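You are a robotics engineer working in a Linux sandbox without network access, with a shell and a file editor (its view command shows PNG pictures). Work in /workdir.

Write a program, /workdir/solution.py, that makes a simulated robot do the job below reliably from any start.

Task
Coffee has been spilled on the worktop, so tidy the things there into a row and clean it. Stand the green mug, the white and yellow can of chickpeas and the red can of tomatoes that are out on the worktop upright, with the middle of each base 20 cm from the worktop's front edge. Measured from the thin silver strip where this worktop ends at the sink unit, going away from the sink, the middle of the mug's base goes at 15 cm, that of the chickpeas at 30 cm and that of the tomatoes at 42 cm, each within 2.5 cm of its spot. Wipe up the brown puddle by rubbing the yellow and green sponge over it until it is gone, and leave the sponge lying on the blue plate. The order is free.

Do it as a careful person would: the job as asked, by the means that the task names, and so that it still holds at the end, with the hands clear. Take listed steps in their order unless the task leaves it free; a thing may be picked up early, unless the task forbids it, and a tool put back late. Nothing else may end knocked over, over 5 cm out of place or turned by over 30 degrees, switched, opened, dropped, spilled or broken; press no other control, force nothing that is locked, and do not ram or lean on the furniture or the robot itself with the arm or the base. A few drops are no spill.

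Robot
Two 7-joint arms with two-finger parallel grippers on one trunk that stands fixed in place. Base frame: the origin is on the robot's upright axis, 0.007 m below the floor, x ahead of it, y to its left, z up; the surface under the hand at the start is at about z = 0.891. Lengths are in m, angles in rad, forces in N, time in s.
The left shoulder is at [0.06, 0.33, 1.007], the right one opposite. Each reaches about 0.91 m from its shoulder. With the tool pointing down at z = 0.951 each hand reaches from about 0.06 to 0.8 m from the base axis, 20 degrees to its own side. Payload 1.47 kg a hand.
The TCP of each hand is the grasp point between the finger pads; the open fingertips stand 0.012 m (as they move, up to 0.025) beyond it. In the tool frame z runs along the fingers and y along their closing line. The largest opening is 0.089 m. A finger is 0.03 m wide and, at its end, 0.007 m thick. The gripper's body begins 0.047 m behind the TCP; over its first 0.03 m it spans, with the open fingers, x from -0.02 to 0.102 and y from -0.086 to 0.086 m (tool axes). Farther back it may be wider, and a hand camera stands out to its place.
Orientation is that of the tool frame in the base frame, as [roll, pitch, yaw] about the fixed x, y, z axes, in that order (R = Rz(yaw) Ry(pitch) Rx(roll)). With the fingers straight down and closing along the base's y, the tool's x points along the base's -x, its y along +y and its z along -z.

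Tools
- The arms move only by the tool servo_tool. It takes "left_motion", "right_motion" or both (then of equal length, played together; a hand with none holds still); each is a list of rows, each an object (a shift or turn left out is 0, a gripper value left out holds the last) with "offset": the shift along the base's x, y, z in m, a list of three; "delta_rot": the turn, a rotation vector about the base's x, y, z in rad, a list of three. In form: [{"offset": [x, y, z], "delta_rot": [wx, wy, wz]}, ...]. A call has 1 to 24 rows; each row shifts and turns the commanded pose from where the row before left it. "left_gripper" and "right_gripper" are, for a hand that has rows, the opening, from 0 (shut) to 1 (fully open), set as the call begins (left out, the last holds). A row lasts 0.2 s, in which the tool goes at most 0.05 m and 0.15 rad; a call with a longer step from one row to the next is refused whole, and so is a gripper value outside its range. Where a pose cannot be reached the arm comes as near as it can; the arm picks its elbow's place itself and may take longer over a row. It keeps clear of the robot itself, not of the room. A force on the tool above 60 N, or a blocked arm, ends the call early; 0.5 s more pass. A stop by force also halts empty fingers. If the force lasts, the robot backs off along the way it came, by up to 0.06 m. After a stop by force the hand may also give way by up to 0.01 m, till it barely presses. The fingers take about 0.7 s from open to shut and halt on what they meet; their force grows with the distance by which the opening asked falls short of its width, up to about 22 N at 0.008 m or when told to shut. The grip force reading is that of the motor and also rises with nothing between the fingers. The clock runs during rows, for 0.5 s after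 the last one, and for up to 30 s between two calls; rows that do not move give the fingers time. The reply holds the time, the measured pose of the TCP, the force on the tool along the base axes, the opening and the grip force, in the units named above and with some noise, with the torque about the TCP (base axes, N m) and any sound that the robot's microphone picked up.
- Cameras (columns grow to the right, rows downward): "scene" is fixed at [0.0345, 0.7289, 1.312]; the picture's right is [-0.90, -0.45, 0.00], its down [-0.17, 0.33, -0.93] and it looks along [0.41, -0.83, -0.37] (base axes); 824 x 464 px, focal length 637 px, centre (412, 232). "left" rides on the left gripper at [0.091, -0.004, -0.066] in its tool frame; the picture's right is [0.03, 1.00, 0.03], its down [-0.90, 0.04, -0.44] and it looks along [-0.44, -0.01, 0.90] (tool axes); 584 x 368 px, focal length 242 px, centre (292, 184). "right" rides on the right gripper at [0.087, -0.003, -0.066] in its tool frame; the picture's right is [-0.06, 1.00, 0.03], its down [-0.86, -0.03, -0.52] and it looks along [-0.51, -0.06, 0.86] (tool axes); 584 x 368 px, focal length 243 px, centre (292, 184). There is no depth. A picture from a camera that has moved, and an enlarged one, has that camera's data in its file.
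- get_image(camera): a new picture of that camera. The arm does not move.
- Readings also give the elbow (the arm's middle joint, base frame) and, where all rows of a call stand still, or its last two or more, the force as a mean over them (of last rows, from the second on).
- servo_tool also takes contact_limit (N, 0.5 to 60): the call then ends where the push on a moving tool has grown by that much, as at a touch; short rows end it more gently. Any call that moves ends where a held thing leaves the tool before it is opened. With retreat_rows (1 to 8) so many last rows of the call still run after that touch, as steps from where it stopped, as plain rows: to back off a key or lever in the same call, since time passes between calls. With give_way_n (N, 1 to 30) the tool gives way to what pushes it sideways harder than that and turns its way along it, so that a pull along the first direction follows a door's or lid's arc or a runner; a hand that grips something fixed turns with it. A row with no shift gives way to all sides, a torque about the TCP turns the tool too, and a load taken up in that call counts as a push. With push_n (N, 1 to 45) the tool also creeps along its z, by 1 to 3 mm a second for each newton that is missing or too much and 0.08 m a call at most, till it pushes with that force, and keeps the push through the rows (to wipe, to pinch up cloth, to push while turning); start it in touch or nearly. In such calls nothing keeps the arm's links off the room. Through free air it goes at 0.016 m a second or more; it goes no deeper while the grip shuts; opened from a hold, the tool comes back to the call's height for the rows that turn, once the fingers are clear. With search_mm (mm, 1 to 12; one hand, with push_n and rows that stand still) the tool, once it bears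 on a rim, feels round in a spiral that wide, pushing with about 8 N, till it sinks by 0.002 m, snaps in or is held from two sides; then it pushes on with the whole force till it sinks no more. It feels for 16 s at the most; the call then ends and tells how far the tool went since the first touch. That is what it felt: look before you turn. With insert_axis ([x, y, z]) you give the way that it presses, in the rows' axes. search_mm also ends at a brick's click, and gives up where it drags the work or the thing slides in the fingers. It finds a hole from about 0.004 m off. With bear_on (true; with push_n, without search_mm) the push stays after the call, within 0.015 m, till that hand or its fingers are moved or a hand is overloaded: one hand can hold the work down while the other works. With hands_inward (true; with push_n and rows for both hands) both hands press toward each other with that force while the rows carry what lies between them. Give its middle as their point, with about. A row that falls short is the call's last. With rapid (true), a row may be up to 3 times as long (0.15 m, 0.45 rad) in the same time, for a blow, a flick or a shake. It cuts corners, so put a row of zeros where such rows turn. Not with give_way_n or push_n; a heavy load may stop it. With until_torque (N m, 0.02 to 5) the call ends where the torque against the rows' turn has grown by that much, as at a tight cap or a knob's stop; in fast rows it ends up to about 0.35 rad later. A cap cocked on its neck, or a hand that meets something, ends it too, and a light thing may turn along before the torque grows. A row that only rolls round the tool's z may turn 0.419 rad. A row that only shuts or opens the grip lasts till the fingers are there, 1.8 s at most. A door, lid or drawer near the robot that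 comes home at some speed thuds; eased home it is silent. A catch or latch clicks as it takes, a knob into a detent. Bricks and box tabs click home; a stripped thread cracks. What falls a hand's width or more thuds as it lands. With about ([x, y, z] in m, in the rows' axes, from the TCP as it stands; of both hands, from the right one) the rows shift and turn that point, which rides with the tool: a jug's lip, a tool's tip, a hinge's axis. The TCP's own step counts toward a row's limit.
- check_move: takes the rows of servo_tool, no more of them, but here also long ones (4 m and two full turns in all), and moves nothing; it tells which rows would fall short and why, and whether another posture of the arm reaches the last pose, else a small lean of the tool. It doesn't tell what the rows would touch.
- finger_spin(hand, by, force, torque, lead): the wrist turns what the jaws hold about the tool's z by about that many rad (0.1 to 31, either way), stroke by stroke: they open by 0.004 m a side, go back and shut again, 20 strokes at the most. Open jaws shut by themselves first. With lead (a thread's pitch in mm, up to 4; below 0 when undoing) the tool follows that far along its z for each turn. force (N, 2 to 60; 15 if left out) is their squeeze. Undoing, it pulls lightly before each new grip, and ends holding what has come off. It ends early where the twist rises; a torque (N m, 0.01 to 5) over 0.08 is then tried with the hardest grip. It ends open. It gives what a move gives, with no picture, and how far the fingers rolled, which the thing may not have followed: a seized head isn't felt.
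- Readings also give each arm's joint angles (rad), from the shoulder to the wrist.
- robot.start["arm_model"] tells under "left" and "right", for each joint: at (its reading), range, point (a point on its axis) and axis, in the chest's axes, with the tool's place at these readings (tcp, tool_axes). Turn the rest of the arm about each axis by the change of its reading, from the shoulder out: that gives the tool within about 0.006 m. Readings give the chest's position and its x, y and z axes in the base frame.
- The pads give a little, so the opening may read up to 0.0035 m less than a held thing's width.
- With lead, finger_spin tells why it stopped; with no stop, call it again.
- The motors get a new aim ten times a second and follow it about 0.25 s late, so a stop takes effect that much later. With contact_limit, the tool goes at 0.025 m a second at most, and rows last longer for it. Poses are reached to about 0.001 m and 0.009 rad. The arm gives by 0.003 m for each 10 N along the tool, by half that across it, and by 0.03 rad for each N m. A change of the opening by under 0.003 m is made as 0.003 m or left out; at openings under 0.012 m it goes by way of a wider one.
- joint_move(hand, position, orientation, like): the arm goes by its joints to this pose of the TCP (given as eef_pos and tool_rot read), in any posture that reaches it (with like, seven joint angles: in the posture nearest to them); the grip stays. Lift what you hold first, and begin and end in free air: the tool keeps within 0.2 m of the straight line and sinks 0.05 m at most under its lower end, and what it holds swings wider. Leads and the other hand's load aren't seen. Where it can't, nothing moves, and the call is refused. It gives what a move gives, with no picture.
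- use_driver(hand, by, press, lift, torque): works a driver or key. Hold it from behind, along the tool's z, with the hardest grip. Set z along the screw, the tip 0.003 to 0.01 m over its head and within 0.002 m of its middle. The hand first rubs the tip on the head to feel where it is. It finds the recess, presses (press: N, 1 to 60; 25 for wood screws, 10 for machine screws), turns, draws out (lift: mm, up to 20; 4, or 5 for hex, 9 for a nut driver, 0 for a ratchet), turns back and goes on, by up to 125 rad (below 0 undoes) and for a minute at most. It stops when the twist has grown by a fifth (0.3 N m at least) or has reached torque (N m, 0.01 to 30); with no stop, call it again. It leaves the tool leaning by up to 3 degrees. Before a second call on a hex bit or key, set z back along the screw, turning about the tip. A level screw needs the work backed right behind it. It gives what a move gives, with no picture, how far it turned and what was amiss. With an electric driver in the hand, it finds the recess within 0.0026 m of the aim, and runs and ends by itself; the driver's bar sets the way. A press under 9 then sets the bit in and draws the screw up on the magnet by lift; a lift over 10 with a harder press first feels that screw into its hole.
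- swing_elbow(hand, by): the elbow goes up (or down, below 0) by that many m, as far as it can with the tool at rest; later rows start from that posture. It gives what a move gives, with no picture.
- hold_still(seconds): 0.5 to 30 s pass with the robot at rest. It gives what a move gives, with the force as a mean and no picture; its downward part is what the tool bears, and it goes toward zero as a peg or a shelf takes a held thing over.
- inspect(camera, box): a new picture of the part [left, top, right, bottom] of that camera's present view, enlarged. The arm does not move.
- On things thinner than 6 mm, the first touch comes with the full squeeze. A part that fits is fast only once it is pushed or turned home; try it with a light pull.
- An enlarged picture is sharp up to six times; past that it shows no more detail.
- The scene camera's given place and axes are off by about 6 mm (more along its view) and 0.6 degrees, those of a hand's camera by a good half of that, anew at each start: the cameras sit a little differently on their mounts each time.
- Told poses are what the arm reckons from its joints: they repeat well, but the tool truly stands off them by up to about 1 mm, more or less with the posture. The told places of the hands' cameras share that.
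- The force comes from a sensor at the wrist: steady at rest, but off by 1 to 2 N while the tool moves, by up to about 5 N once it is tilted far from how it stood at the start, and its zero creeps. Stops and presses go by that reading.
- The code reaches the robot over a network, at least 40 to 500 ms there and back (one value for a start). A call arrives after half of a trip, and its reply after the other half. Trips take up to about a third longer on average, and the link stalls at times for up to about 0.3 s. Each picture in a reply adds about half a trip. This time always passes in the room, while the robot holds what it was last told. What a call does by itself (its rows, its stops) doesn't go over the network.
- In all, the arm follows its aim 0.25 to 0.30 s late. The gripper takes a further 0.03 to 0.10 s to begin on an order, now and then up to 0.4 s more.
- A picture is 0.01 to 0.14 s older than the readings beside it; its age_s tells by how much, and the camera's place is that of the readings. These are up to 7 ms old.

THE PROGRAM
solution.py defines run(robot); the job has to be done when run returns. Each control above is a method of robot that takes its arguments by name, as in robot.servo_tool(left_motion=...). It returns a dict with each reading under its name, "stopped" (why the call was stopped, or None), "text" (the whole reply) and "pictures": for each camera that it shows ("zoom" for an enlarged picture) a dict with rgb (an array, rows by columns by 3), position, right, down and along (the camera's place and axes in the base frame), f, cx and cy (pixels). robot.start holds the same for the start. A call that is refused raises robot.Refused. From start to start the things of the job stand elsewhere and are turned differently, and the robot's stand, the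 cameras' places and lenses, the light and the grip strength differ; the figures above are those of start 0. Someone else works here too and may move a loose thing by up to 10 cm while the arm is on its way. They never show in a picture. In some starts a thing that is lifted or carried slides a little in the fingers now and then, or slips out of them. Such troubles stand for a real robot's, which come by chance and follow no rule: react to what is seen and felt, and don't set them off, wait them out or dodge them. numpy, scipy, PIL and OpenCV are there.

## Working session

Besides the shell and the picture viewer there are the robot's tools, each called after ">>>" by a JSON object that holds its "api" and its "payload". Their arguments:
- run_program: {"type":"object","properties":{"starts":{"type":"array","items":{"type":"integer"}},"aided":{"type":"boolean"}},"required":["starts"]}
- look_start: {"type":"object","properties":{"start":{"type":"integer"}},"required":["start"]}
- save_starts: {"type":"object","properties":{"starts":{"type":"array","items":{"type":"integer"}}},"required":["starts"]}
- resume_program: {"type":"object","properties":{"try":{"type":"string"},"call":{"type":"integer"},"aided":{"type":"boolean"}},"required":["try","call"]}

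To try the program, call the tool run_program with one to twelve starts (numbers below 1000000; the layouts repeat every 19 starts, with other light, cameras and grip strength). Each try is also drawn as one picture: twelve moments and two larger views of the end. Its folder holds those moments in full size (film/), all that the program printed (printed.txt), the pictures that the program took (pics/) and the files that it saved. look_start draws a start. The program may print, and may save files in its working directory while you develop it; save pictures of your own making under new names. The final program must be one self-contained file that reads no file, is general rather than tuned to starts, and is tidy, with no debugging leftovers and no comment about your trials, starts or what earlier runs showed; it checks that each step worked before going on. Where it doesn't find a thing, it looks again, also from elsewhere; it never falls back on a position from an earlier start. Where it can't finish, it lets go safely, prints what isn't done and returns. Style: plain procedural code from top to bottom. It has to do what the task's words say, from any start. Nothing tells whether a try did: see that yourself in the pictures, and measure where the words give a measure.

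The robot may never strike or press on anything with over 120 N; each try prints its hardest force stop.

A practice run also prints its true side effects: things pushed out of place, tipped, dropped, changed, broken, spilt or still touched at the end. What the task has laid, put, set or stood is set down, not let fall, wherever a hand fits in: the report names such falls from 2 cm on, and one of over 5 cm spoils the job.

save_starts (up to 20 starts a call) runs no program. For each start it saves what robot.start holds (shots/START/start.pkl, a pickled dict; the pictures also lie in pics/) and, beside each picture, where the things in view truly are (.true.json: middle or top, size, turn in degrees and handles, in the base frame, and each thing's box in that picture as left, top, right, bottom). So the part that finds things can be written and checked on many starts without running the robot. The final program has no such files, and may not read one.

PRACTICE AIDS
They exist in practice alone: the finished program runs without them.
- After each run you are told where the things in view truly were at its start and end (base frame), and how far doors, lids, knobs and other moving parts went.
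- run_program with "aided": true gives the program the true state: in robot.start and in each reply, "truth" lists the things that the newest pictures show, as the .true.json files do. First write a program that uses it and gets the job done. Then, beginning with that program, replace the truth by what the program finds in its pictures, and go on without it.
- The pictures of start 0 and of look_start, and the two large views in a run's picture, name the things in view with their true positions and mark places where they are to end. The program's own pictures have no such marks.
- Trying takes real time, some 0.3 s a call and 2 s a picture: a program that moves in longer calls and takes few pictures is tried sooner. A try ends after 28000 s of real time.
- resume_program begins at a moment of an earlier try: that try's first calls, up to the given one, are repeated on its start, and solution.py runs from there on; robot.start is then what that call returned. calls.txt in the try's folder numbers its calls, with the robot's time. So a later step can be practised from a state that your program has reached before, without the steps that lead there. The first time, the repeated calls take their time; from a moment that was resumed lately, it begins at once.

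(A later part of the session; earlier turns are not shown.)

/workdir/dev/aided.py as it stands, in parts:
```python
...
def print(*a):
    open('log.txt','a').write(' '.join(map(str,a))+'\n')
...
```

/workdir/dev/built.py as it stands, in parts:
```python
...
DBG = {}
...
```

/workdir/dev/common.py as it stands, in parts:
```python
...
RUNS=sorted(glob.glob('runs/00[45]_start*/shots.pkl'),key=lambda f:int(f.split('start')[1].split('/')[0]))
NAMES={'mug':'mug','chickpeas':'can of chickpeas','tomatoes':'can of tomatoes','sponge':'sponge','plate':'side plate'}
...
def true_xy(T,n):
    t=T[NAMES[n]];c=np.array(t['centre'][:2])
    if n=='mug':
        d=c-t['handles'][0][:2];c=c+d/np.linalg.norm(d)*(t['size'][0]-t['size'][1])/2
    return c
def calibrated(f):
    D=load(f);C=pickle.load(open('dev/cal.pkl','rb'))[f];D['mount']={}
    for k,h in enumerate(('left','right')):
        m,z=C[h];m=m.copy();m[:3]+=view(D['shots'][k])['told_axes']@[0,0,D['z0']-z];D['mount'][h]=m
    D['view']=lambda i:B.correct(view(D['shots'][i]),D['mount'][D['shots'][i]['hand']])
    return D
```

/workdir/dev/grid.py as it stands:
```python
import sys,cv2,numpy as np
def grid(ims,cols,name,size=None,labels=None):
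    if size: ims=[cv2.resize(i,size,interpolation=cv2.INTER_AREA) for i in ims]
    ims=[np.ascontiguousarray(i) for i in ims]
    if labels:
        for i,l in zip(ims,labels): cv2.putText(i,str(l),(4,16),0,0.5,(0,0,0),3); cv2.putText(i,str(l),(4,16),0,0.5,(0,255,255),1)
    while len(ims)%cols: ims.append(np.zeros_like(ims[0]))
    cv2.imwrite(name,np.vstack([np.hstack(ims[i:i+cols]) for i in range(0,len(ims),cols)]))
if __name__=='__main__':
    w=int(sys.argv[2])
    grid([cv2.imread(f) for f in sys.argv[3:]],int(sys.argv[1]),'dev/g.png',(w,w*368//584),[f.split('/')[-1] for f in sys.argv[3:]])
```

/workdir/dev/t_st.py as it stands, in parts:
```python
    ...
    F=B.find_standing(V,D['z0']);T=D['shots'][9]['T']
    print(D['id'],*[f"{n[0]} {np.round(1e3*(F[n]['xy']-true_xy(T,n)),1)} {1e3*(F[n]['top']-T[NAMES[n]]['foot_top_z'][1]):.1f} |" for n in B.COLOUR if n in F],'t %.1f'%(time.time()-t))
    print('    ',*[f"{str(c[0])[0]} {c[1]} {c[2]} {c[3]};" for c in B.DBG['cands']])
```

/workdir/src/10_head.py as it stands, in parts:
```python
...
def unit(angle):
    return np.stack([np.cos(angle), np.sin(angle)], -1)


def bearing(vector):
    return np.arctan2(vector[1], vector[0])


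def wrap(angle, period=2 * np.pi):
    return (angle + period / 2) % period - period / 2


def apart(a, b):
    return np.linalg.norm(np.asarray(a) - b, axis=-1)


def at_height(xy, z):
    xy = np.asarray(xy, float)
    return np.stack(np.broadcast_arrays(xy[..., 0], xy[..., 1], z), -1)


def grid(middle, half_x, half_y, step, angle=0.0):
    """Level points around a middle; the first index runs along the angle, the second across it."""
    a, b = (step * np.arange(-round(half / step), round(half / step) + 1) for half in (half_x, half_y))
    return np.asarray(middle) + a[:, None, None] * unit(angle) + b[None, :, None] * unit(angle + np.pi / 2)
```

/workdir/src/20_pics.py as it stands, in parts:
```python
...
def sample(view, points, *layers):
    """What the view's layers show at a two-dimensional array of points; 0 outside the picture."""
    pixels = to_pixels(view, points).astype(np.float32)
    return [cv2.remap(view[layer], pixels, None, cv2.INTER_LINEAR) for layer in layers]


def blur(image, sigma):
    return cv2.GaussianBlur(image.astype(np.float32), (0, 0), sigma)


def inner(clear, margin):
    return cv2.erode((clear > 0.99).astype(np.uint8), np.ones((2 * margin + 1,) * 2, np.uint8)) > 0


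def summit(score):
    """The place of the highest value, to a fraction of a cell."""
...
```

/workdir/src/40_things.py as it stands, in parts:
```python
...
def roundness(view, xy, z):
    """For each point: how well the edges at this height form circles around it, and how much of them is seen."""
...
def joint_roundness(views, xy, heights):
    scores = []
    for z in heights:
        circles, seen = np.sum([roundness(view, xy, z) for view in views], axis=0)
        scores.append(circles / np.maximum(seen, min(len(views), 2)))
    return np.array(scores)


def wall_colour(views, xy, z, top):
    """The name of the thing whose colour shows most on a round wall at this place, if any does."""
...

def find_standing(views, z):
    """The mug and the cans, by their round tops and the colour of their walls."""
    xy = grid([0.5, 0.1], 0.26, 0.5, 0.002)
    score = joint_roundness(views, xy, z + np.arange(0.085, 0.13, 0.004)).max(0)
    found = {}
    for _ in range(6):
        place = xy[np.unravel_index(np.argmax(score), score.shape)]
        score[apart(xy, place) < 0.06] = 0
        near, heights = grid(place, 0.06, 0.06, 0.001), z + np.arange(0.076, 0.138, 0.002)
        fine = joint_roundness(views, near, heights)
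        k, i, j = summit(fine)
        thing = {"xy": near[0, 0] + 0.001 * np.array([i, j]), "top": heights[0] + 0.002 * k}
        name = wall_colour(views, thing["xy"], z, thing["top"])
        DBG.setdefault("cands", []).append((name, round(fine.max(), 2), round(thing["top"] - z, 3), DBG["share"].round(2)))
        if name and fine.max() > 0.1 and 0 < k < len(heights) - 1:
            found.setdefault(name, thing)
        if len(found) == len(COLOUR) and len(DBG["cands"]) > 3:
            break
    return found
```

```bash
cd /workdir && python3 - <<'E'
s=open('src/40_things.py').read()
a=s.index('def find_standing')
s=s[:a]+'''def round_tops(score, xy):
    """The places where the score peaks, best first."""
    score = score.copy()
    places = []
    while score.max() > 0.2 and len(places) < 6:
        places.append(xy[np.unravel_index(np.argmax(score), score.shape)])
        score[apart(xy, places[-1]) < 0.055] = 0
    return places


def find_standing(views, z):
    """The mug and the cans, by their round tops and the colour of their walls."""
    xy = grid([0.5, 0.1], 0.26, 0.5, 0.002)
    found = {}
    for place in round_tops(joint_roundness(views, xy, z + np.arange(0.085, 0.13, 0.004)).max(0), xy):
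        near, heights = grid(place, 0.054, 0.054, 0.001), z + np.arange(0.076, 0.138, 0.003)
        score = joint_roundness(views, near, heights)
        k, i, j = summit(score)
        thing = {"xy": near[0, 0] + 0.001 * np.array([i, j]), "top": heights[0] + 0.003 * k}
        name = wall_colour(views, thing["xy"], z, thing["top"])
        if name and score.max() > 0.22 and 0 < k < len(heights) - 1:
            found.setdefault(name, thing)
    return found


def refind_standing(view, z, name, thing):
    """Where one view shows a mug or can of known height, near the place where it last stood."""
    xy = grid(thing["xy"], 0.18, 0.18, 0.0015)
    for place in round_tops(roundness(view, xy, thing["top"])[0], xy):
        near = grid(place, 0.05, 0.05, 0.001)
        score, seen = roundness(view, near, thing["top"])
        DBG["re"] = (score.max(), seen[50, 50])
        if seen[50, 50] > 0.7 and wall_colour([view], place, z, thing["top"]) == name:
            return {"xy": near[0, 0] + 0.001 * summit(score)}
    return None


def find_handle(views, z, mug):
    """The direction in which green stands out of the mug's wall in every view."""
    angles = np.radians(np.arange(-180, 180, 2))
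    green = 0
    for out in (0.052, 0.06, 0.068):
        points = at_height(mug["xy"] + out * unit(angles), z + np.linspace(0.025, 0.085, 13)[:, None])
        votes, seen = np.sum([sample(view, points, "green", "clear") for view in views], axis=0)
        green = green + np.sum((votes / np.maximum(seen, 1)) ** 4, axis=0)
    return angles[np.argmax(ndimage.gaussian_filter1d(green, 3, mode="wrap"))]


def find_sponge(views, z):
    """The sponge's middle and long direction, from the oblong of its upper face."""
    xy = grid([0.5, -0.15], 0.26, 0.5, 0.0015)
    best, least = None, 0.45
    for face in ("green", "yellow"):
        votes, seen = np.sum([sample(view, at_height(xy, z + SPONGE[2]), face, "clear") for view in views], axis=0)
        mask = ndimage.binary_fill_holes(ndimage.binary_opening(votes > 0.6 * np.maximum(seen, 1), iterations=3))
        labels, count = ndimage.label(mask)
        for label in range(1, count + 1):
            points = xy[labels == label]
            middle, sides, angle = cv2.minAreaRect(points.astype(np.float32))
            filled = len(points) * 0.0015 ** 2 / (sides[0] * sides[1])
            misfit = np.abs(np.array([max(sides), min(sides)]) / SPONGE[:2] - 1).sum() + 2 * abs(1 - filled)
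            if misfit < least and np.all(seen[ndimage.binary_dilation(labels == label, iterations=2)] > 0.5):
                least = misfit
                best = {"xy": np.array(middle), "angle": np.radians(angle + 90 * (sides[1] > sides[0]))}
    DBG["sponge"] = least
    return best


def find_plate(views, z, radii):
    """The plate's middle and radius, from as much of its blue rim as is in view."""
    step = 0.002
    xy = grid([0.5, -0.3], 0.3, 0.44, step)
    rim, count = 0, 0
    for view in views:
        blue, green, yellow, clear = sample(view, at_height(xy, z + PLATE_RIM), "blue", "green", "yellow", "clear")
        seen = inner(clear * (green + yellow < 0.5), 3)
        dx, dy = np.gradient(blur(ndimage.binary_fill_holes(blue > 0.5), 1.0))
        rim, count = rim + seen * (dx + 1j * dy), count + seen
    rim = rim / np.maximum(count, 1)
    around = grid([0, 0], 0.13, 0.13, step) @ [1, 1j]
    scores = []
    for radius in radii:
        ring = np.exp(-0.5 * ((np.abs(around) - radius) / 0.003) ** 2 - 1j * np.angle(around))
        scores.append(signal.fftconvolve(rim, ring * step / (2 * np.pi * radius), "same").real)
    k, i, j = np.unravel_index(np.argmax(scores), np.shape(scores))
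    DBG["plate"] = np.max(scores)
    return {"xy": xy[i, j], "radius": radii[k]} if np.max(scores) > 0.12 else None


def find_puddle(views, world):
    """Points that cover the largest brown patch lying flat on the front part of the worktop."""
    xy = grid(on_worktop(world, 0.5, 0.19), 0.19, 0.5, 0.002, world["inward"])
    votes, seen = np.sum([sample(view, at_height(xy, world["z"]), "brown", "clear") for view in views], axis=0)
    mask = ndimage.binary_fill_holes(ndimage.binary_opening(votes > 0.5 * np.maximum(seen, 2), iterations=2))
    labels, count = ndimage.label(mask)
    points = max((xy[labels == label] for label in range(1, count + 1)), key=len, default=[])
    return points if len(points) > 100 else None


def stain_left(view, world):
    """How much browner than the worktop around it the puddle's place is; None if it is hidden."""
    puddle = world["puddle"]
    xy = grid(puddle.mean(0), 0.09, 0.09, 0.002)
    off = apart(xy[:, :, None], puddle[::3]).min(-1)
    colour, clear, *others = sample(view, at_height(xy, world["z"]), "colour", "clear", "blue", "green", "red")
    seen = inner(clear * (sum(others) < 0.5), 5)
    inside, around = seen & (off < 0.008), seen & (off > 0.01) & (off < 0.035)
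    if inside.sum() < 0.85 * np.sum(off < 0.008) or around.sum() < 300:
        return None
    tint = np.log((colour[..., 0] + 0.02) / (colour[..., 2] + 0.02))
    terms = at_height(xy - puddle.mean(0), 1.0)
    shading = optimize.least_squares(lambda c: terms[around] @ c - tint[around], np.zeros(3),
                                     loss="cauchy", f_scale=0.02).x
    excess = blur(seen * (tint - terms @ shading), 3.0) / np.maximum(blur(seen, 3.0), 0.3)
    DBG["excess"] = excess * seen; DBG["col"] = colour
    return float(excess[inside].max())


def on_worktop(world, from_strip, from_edge):
    return world["corner"] + from_strip * unit(world["inward"] - np.pi / 2) + from_edge * unit(world["inward"])


'''
open('src/40_things.py','w').write(s)
s=open('src/10_head.py').read().replace('''
SIDE =''','''SPONGE = np.array([0.09, 0.06, 0.032])
PLATE_RIM = 0.019

SIDE =''');open('src/10_head.py','w').write(s)
E
cat > dev/t_2.py <<'E'
from common import *
ims=[]
for f in RUNS:
    D=calibrated(f);V=[D['view'](i) for i in range(10)];z=D['z0'];T=D['shots'][9]['T']
    F=B.find_standing(V,z);W=dict(z=z,corner=D['O'],inward=D['yaw']+np.pi/2)
    mm=lambda x:np.round(1e3*x).astype(int)
    def sp(v,T,dz=0):
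        s=B.find_sponge(v,z+dz)
        if s is None: return 'S-None'
        k=np.array(T['sponge']['corners'])[:,:2];e=max((k[1]-k[0],k[2]-k[1]),key=np.linalg.norm)
        return f"S{mm(s['xy']-true_xy(T,'sponge'))} {np.degrees(B.wrap(s['angle']-B.bearing(e),np.pi)):.0f} {B.DBG['sponge']:.2f}"
    def pl(v,T,r):
        p=B.find_plate(v,z,r);return p,(f"P{mm(p['xy']-true_xy(T,'plate'))}" if p else 'P-None')+f" {B.DBG['plate']:.2f}"
    P,o=pl(V,T,np.arange(.085,.115,.002));W['puddle']=B.find_puddle(V,W);pm=W['puddle'].mean(0)-D['O']
    print(D['id'],'handle %.0f'%np.degrees(B.wrap(B.find_handle(V,z,F['mug'])-D['yaw'])),sp(V,T),o,'pud',len(W['puddle']),mm(pm@B.unit(D['yaw'])),mm(pm@B.unit(W['inward'])),end=' ');o='';o2=''
    for i,s in enumerate(D['shots']):
        if i<10: continue
        v=D['view'](i);n=s['tag'].split()[-1]
        if n in B.COLOUR and s['tag'][0]!='h':
            r=B.refind_standing(v,z,n,dict(F[n],xy=true_xy(s['T'],n)+[.05,.05]))
            R=B.Rotation.from_euler('xyz',s['rot']).as_matrix()[:2,:2]
            o+=f" {s['tag'][0]}{n[0]}"+(f"{mm((r['xy']-true_xy(s['T'],n))@R)}{B.DBG['re'][0]:.2f}" if r else 'None')
        if n=='sponge' and s['tag'][0]!='h' or n=='laid': o2+=' '+sp([v],s['T'],.005*(n=='laid'))
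        if n in('plate','puddle'): o2+=' '+pl([v],s['T'],[P['radius']])[1]
        if n=='rubbed' or n=='end' and s['hand']=='right':
            e=B.stain_left(v,W);o2+=' st '+('None' if e is None else '%.3f'%e)
            ims.append(np.hstack([np.clip(B.DBG['col'][:,:,::-1]*160,0,255),np.clip(128+B.DBG['excess'][...,None]*[2500]*1+np.zeros(3),0,255)]).astype(np.uint8) if e is not None else np.zeros((91,182,3),np.uint8))
    print(o2);print('    ',o)
sheet(ims,8,'dev/g.png')
E
python3 dev/t_2.py
```

```text
0 handle 0 S[0 1] -0 0.11 P[0 0] 0.76 pud 1147 561 175  S[0 1] -0 0.16 S[1 0] -0 0.26 P-None 0.03 st None st None st None P[0 0] 0.43 S[1 0] -0 0.11 st 0.005
      am[ 1 -1]0.33 nm[0 1]0.34 pm[1 3]0.34 ac[-1  0]0.66 nc[-1  0]0.66 pc[-1  0]0.66 at[-1 -3]0.56 nt[-1 -1]0.61 pt[ 0 -3]0.52
1 handle 0 S[ 0 -1] -1 0.22 P[-1  0] 0.78 pud 1151 574 179  S[-1 -2] -1 0.14 S[-1 -2] -1 0.12 P-None 0.08 st None st None st None P[-1  0] 0.45 S[0 0] 0 0.08 st 0.012
      am[0 2]0.32 nm[-2  2]0.33 pm[-1  1]0.34 ac[-1  2]0.55 nc[-4  1]0.58 pc[0 1]0.52 at[-2 -2]0.56 nt[-1 -2]0.59 pt[0 1]0.52
2 handle -1 S[-2  1] -1 0.11 P[0 1] 0.78 pud 1097 571 181  S[1 1] -1 0.11 S[1 1] -1 0.18 P-None 0.00 st None st None st None P[ 0 -1] 0.39 S[0 0] 0 0.12 st None
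      am[-2  0]0.33 nm[-5  0]0.35 pm[-2  1]0.35 ac[-1 -2]0.57 nc[-3  2]0.59 pc[-1 -2]0.53 at[-2  0]0.50 nt[-2  1]0.55 pt[-2 -3]0.51
3 handle 1 S[0 0] 1 0.14 P[-1  1] 0.77 pud 1118 572 184  S[-1 -2] -0 0.12 S[-1 -3] -0 0.13 P-None 0.05 st 0.092 st 0.036 st 0.010 P[1 1] 0.50 S[ 0 -1] 1 0.11 st 0.009
      am[-1  1]0.31 nm[-4  1]0.34 pm[0 0]0.33 ac[0 1]0.50 nc[-2  2]0.54 pc[0 1]0.49 at[-2  0]0.56 nt[-2 -1]0.62 pt[-3 -1]0.53
4 handle -1 S[-1  0] -0 0.21 P[0 0] 0.76 pud 1149 573 182  S[1 0] -0 0.12 S[0 1] -1 0.21 P-None 0.00 st None st None st None P[0 0] 0.33 S[1 0] -1 0.10 st 3.365
      am[1 0]0.35 nm[0 1]0.35 pm[1 2]0.37 acNone nc[-3  0]0.66 pcNone at[-1  0]0.58 nt[-2  1]0.62 pt[-1 -1]0.60
5 handle -2 S[0 0] -0 0.11 P[-1  0] 0.77 pud 1115 572 182  S[-1 -1] -0 0.12 S[-1 -3] -0 0.12 P-None 0.09 st None st None st None P[-1  0] 0.35 S[0 0] 0 0.07 st 0.006
      am[2 1]0.31 nm[ 0 -1]0.33 pmNone ac[0 0]0.55 nc[-3 -2]0.59 pc[-2 -1]0.47 at[-2  0]0.59 nt[-2  0]0.67 pt[-2  0]0.55
7 handle -2 S[0 1] 1 0.04 P[-1  1] 0.76 pud 1119 573 181  S[-1 -2] 1 0.11 S[-1 -1] 1 0.19 P-None 0.00 st None st None st None P-None 0.00 S-None st None
      am[0 1]0.32 nm[-2  0]0.35 pm[-1  1]0.35 ac[-4 -2]0.52 nc[-2  0]0.53 pc[ 0 -3]0.49 at[0 0]0.71 nt[0 0]0.71 pt[-1 -1]0.70
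8 handle 2 S[0 0] 0 0.07 P[0 0] 0.76 pud 1045 562 177  S[1 1] 0 0.06 S[0 1] 0 0.17 P-None 0.00 st None st None st None P[0 0] 0.37 S[0 0] 0 0.09 st 2.351
      am[-1 -1]0.33 nm[-4  2]0.34 pmNone ac[0 0]0.64 nc[-1  0]0.68 pc[-1 -1]0.62 at[-1  0]0.53 nt[0 0]0.57 pt[ 0 -3]0.52
9 handle -1 S[0 0] -1 0.10 P[1 0] 0.76 pud 1089 582 185  S[ 0 -1] -1 0.16 S[ 0 -1] -1 0.16 P-None 0.10 st 0.084 st 0.023 st 0.017 P[1 0] 0.50 S[1 0] -0 0.19 st None
      am[0 1]0.32 nm[-1  1]0.36 pm[0 0]0.34 ac[ 0 -2]0.69 nc[ 0 -1]0.67 pc[-2 -1]0.68 at[0 0]0.61 nt[-1  0]0.61 pt[-1 -1]0.61
10 handle 0 S[0 1] -0 0.15 P[0 0] 0.76 pud 1100 571 183  S[1 1] -0 0.25 S[1 0] 0 0.28 P[2 0] 0.13 st 0.086 st 0.030 st 0.005 P[2 0] 0.51 S[1 0] 0 0.16 st 0.006
      am[ 2 -7]0.35 nm[-3  2]0.27 pm[-1  2]0.32 ac[-1 -4]0.52 nc[-2 -3]0.54 pc[ 1 -3]0.52 at[-2  0]0.55 nt[-3 -1]0.59 pt[-1 -2]0.52
13 handle 1 S[-1  0] -0 0.14 P[0 0] 0.77 pud 1171 572 180  S[ 0 -1] -0 0.13 S[-1 -2] -0 0.12 P-None 0.07 st 0.095 st 0.034 st 0.010 P[0 0] 0.47 S[1 1] -0 0.12 st 0.007
      am[-1  2]0.32 nm[-3  0]0.35 pm[0 0]0.33 ac[-1 -1]0.70 nc[-2  0]0.68 pc[-2  0]0.68 at[-2  1]0.71 nt[-2  1]0.69 pt[-2  1]0.69
15 handle -3 S[-1  0] 0 0.12 P[ 0 -2] 0.72 pud 1115 573 179  S[ 1 -1] 0 0.14 S[1 0] 0 0.21 P[-2  0] 0.28 st None st None st None P[2 0] 0.36 S[ 0 -1] -0 0.15 st None
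      am[1 1]0.32 nm[-1  1]0.35 pm[ 1 -1]0.33 ac[-2 -1]0.66 nc[-3  0]0.68 pc[-1 -1]0.63 at[0 0]0.57 nt[-3 -1]0.59 pt[ 0 -2]0.56
16 handle 0 S[0 1] 1 0.18 P[1 0] 0.77 pud 1120 573 184  S[ 0 -1] -0 0.20 S[ 0 -2] -0 0.18 P[-1  0] 0.25 st 0.078 st 0.024 st 0.005 P[1 0] 0.45 S[ 1 -1] 0 0.15 st 0.006
      am[-1  2]0.33 nm[-3  1]0.35 pmNone acNone nc[-2 -1]0.57 pc[-1 -3]0.41 at[-1 -3]0.52 nt[-2 -3]0.57 pt[-1 -3]0.48
18 handle 2 S[1 0] -0 0.08 P[1 0] 0.77 pud 1072 573 183  S[1 0] -0 0.14 S[2 0] 0 0.15 P[1 2] 0.15 st 0.078 st 0.022 st 0.009 P[1 0] 0.48 S[1 0] -0 0.16 st 0.007
      am[1 0]0.32 nm[-1 -1]0.35 pm[0 0]0.34 ac[-1 -1]0.58 nc[-1 -1]0.69 pc[-1 -1]0.73 at[-1 -1]0.61 nt[ 0 -1]0.67 pt[0 0]0.59
```

View /workdir/dev/g.png

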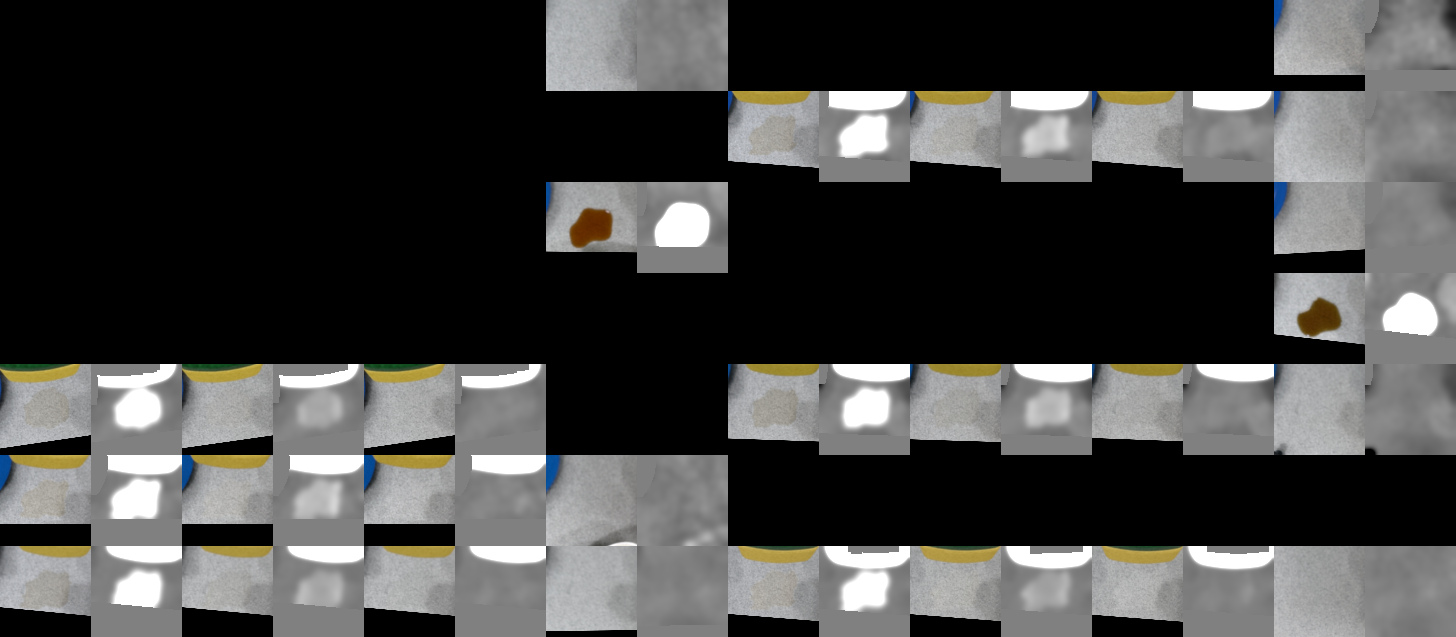

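```bash
cd /workdir && cat > dev/t_3.py <<'E'
from common import *
ims=[]
for id,tag in (('4','above can of chickpeas'),('4','placed can of chickpeas'),('5','placed mug'),('8','placed mug'),('16','placed mug'),('16','above can of chickpeas')):
    D=calibrated([f for f in RUNS if f'start{id}/' in f][0]);i=[s['tag'] for s in D['shots']].index(tag);s=D['shots'][i];v=D['view'](i);n=tag.split()[-1]
    c=true_xy(s['T'],n);top=s['T'][NAMES[n]]['foot_top_z'][1]-.004
    sc,seen=B.roundness(v,B.grid(c,.06,.06,.0015),top)
    print(id,tag,sc.max(),seen[40,40],B.wall_colour([v],c,D['z0'],top),B.DBG['share'])
    ims.append(np.clip(v['colour'][:,:,::-1]*160+(1-v['clear'][...,None])*[0,0,80],0,255).astype(np.uint8))
sheet(ims,3,'dev/g.png',(400,252))
E
python3 dev/t_3.py
```

```text
4 above can of chickpeas 0.48703864010430975 0.8939096267190569 None [0. 0. 0.]
4 placed can of chickpeas 0.6677712857927733 0.9999999999999996 None [0.     0.0182 0.    ]
5 placed mug 0.3706303756676191 0.9999999999999996 mug [0.4124 0.     0.    ]
8 placed mug 0.4221439249086867 0.9999999999999996 None [0.371 0.    0.   ]
16 placed mug 0.38223576709744544 0.9999999999999996 None [0.2689 0.     0.    ]
16 above can of chickpeas 0.5154236628635672 0.9999999999999996 None [0. 0. 0.]
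```

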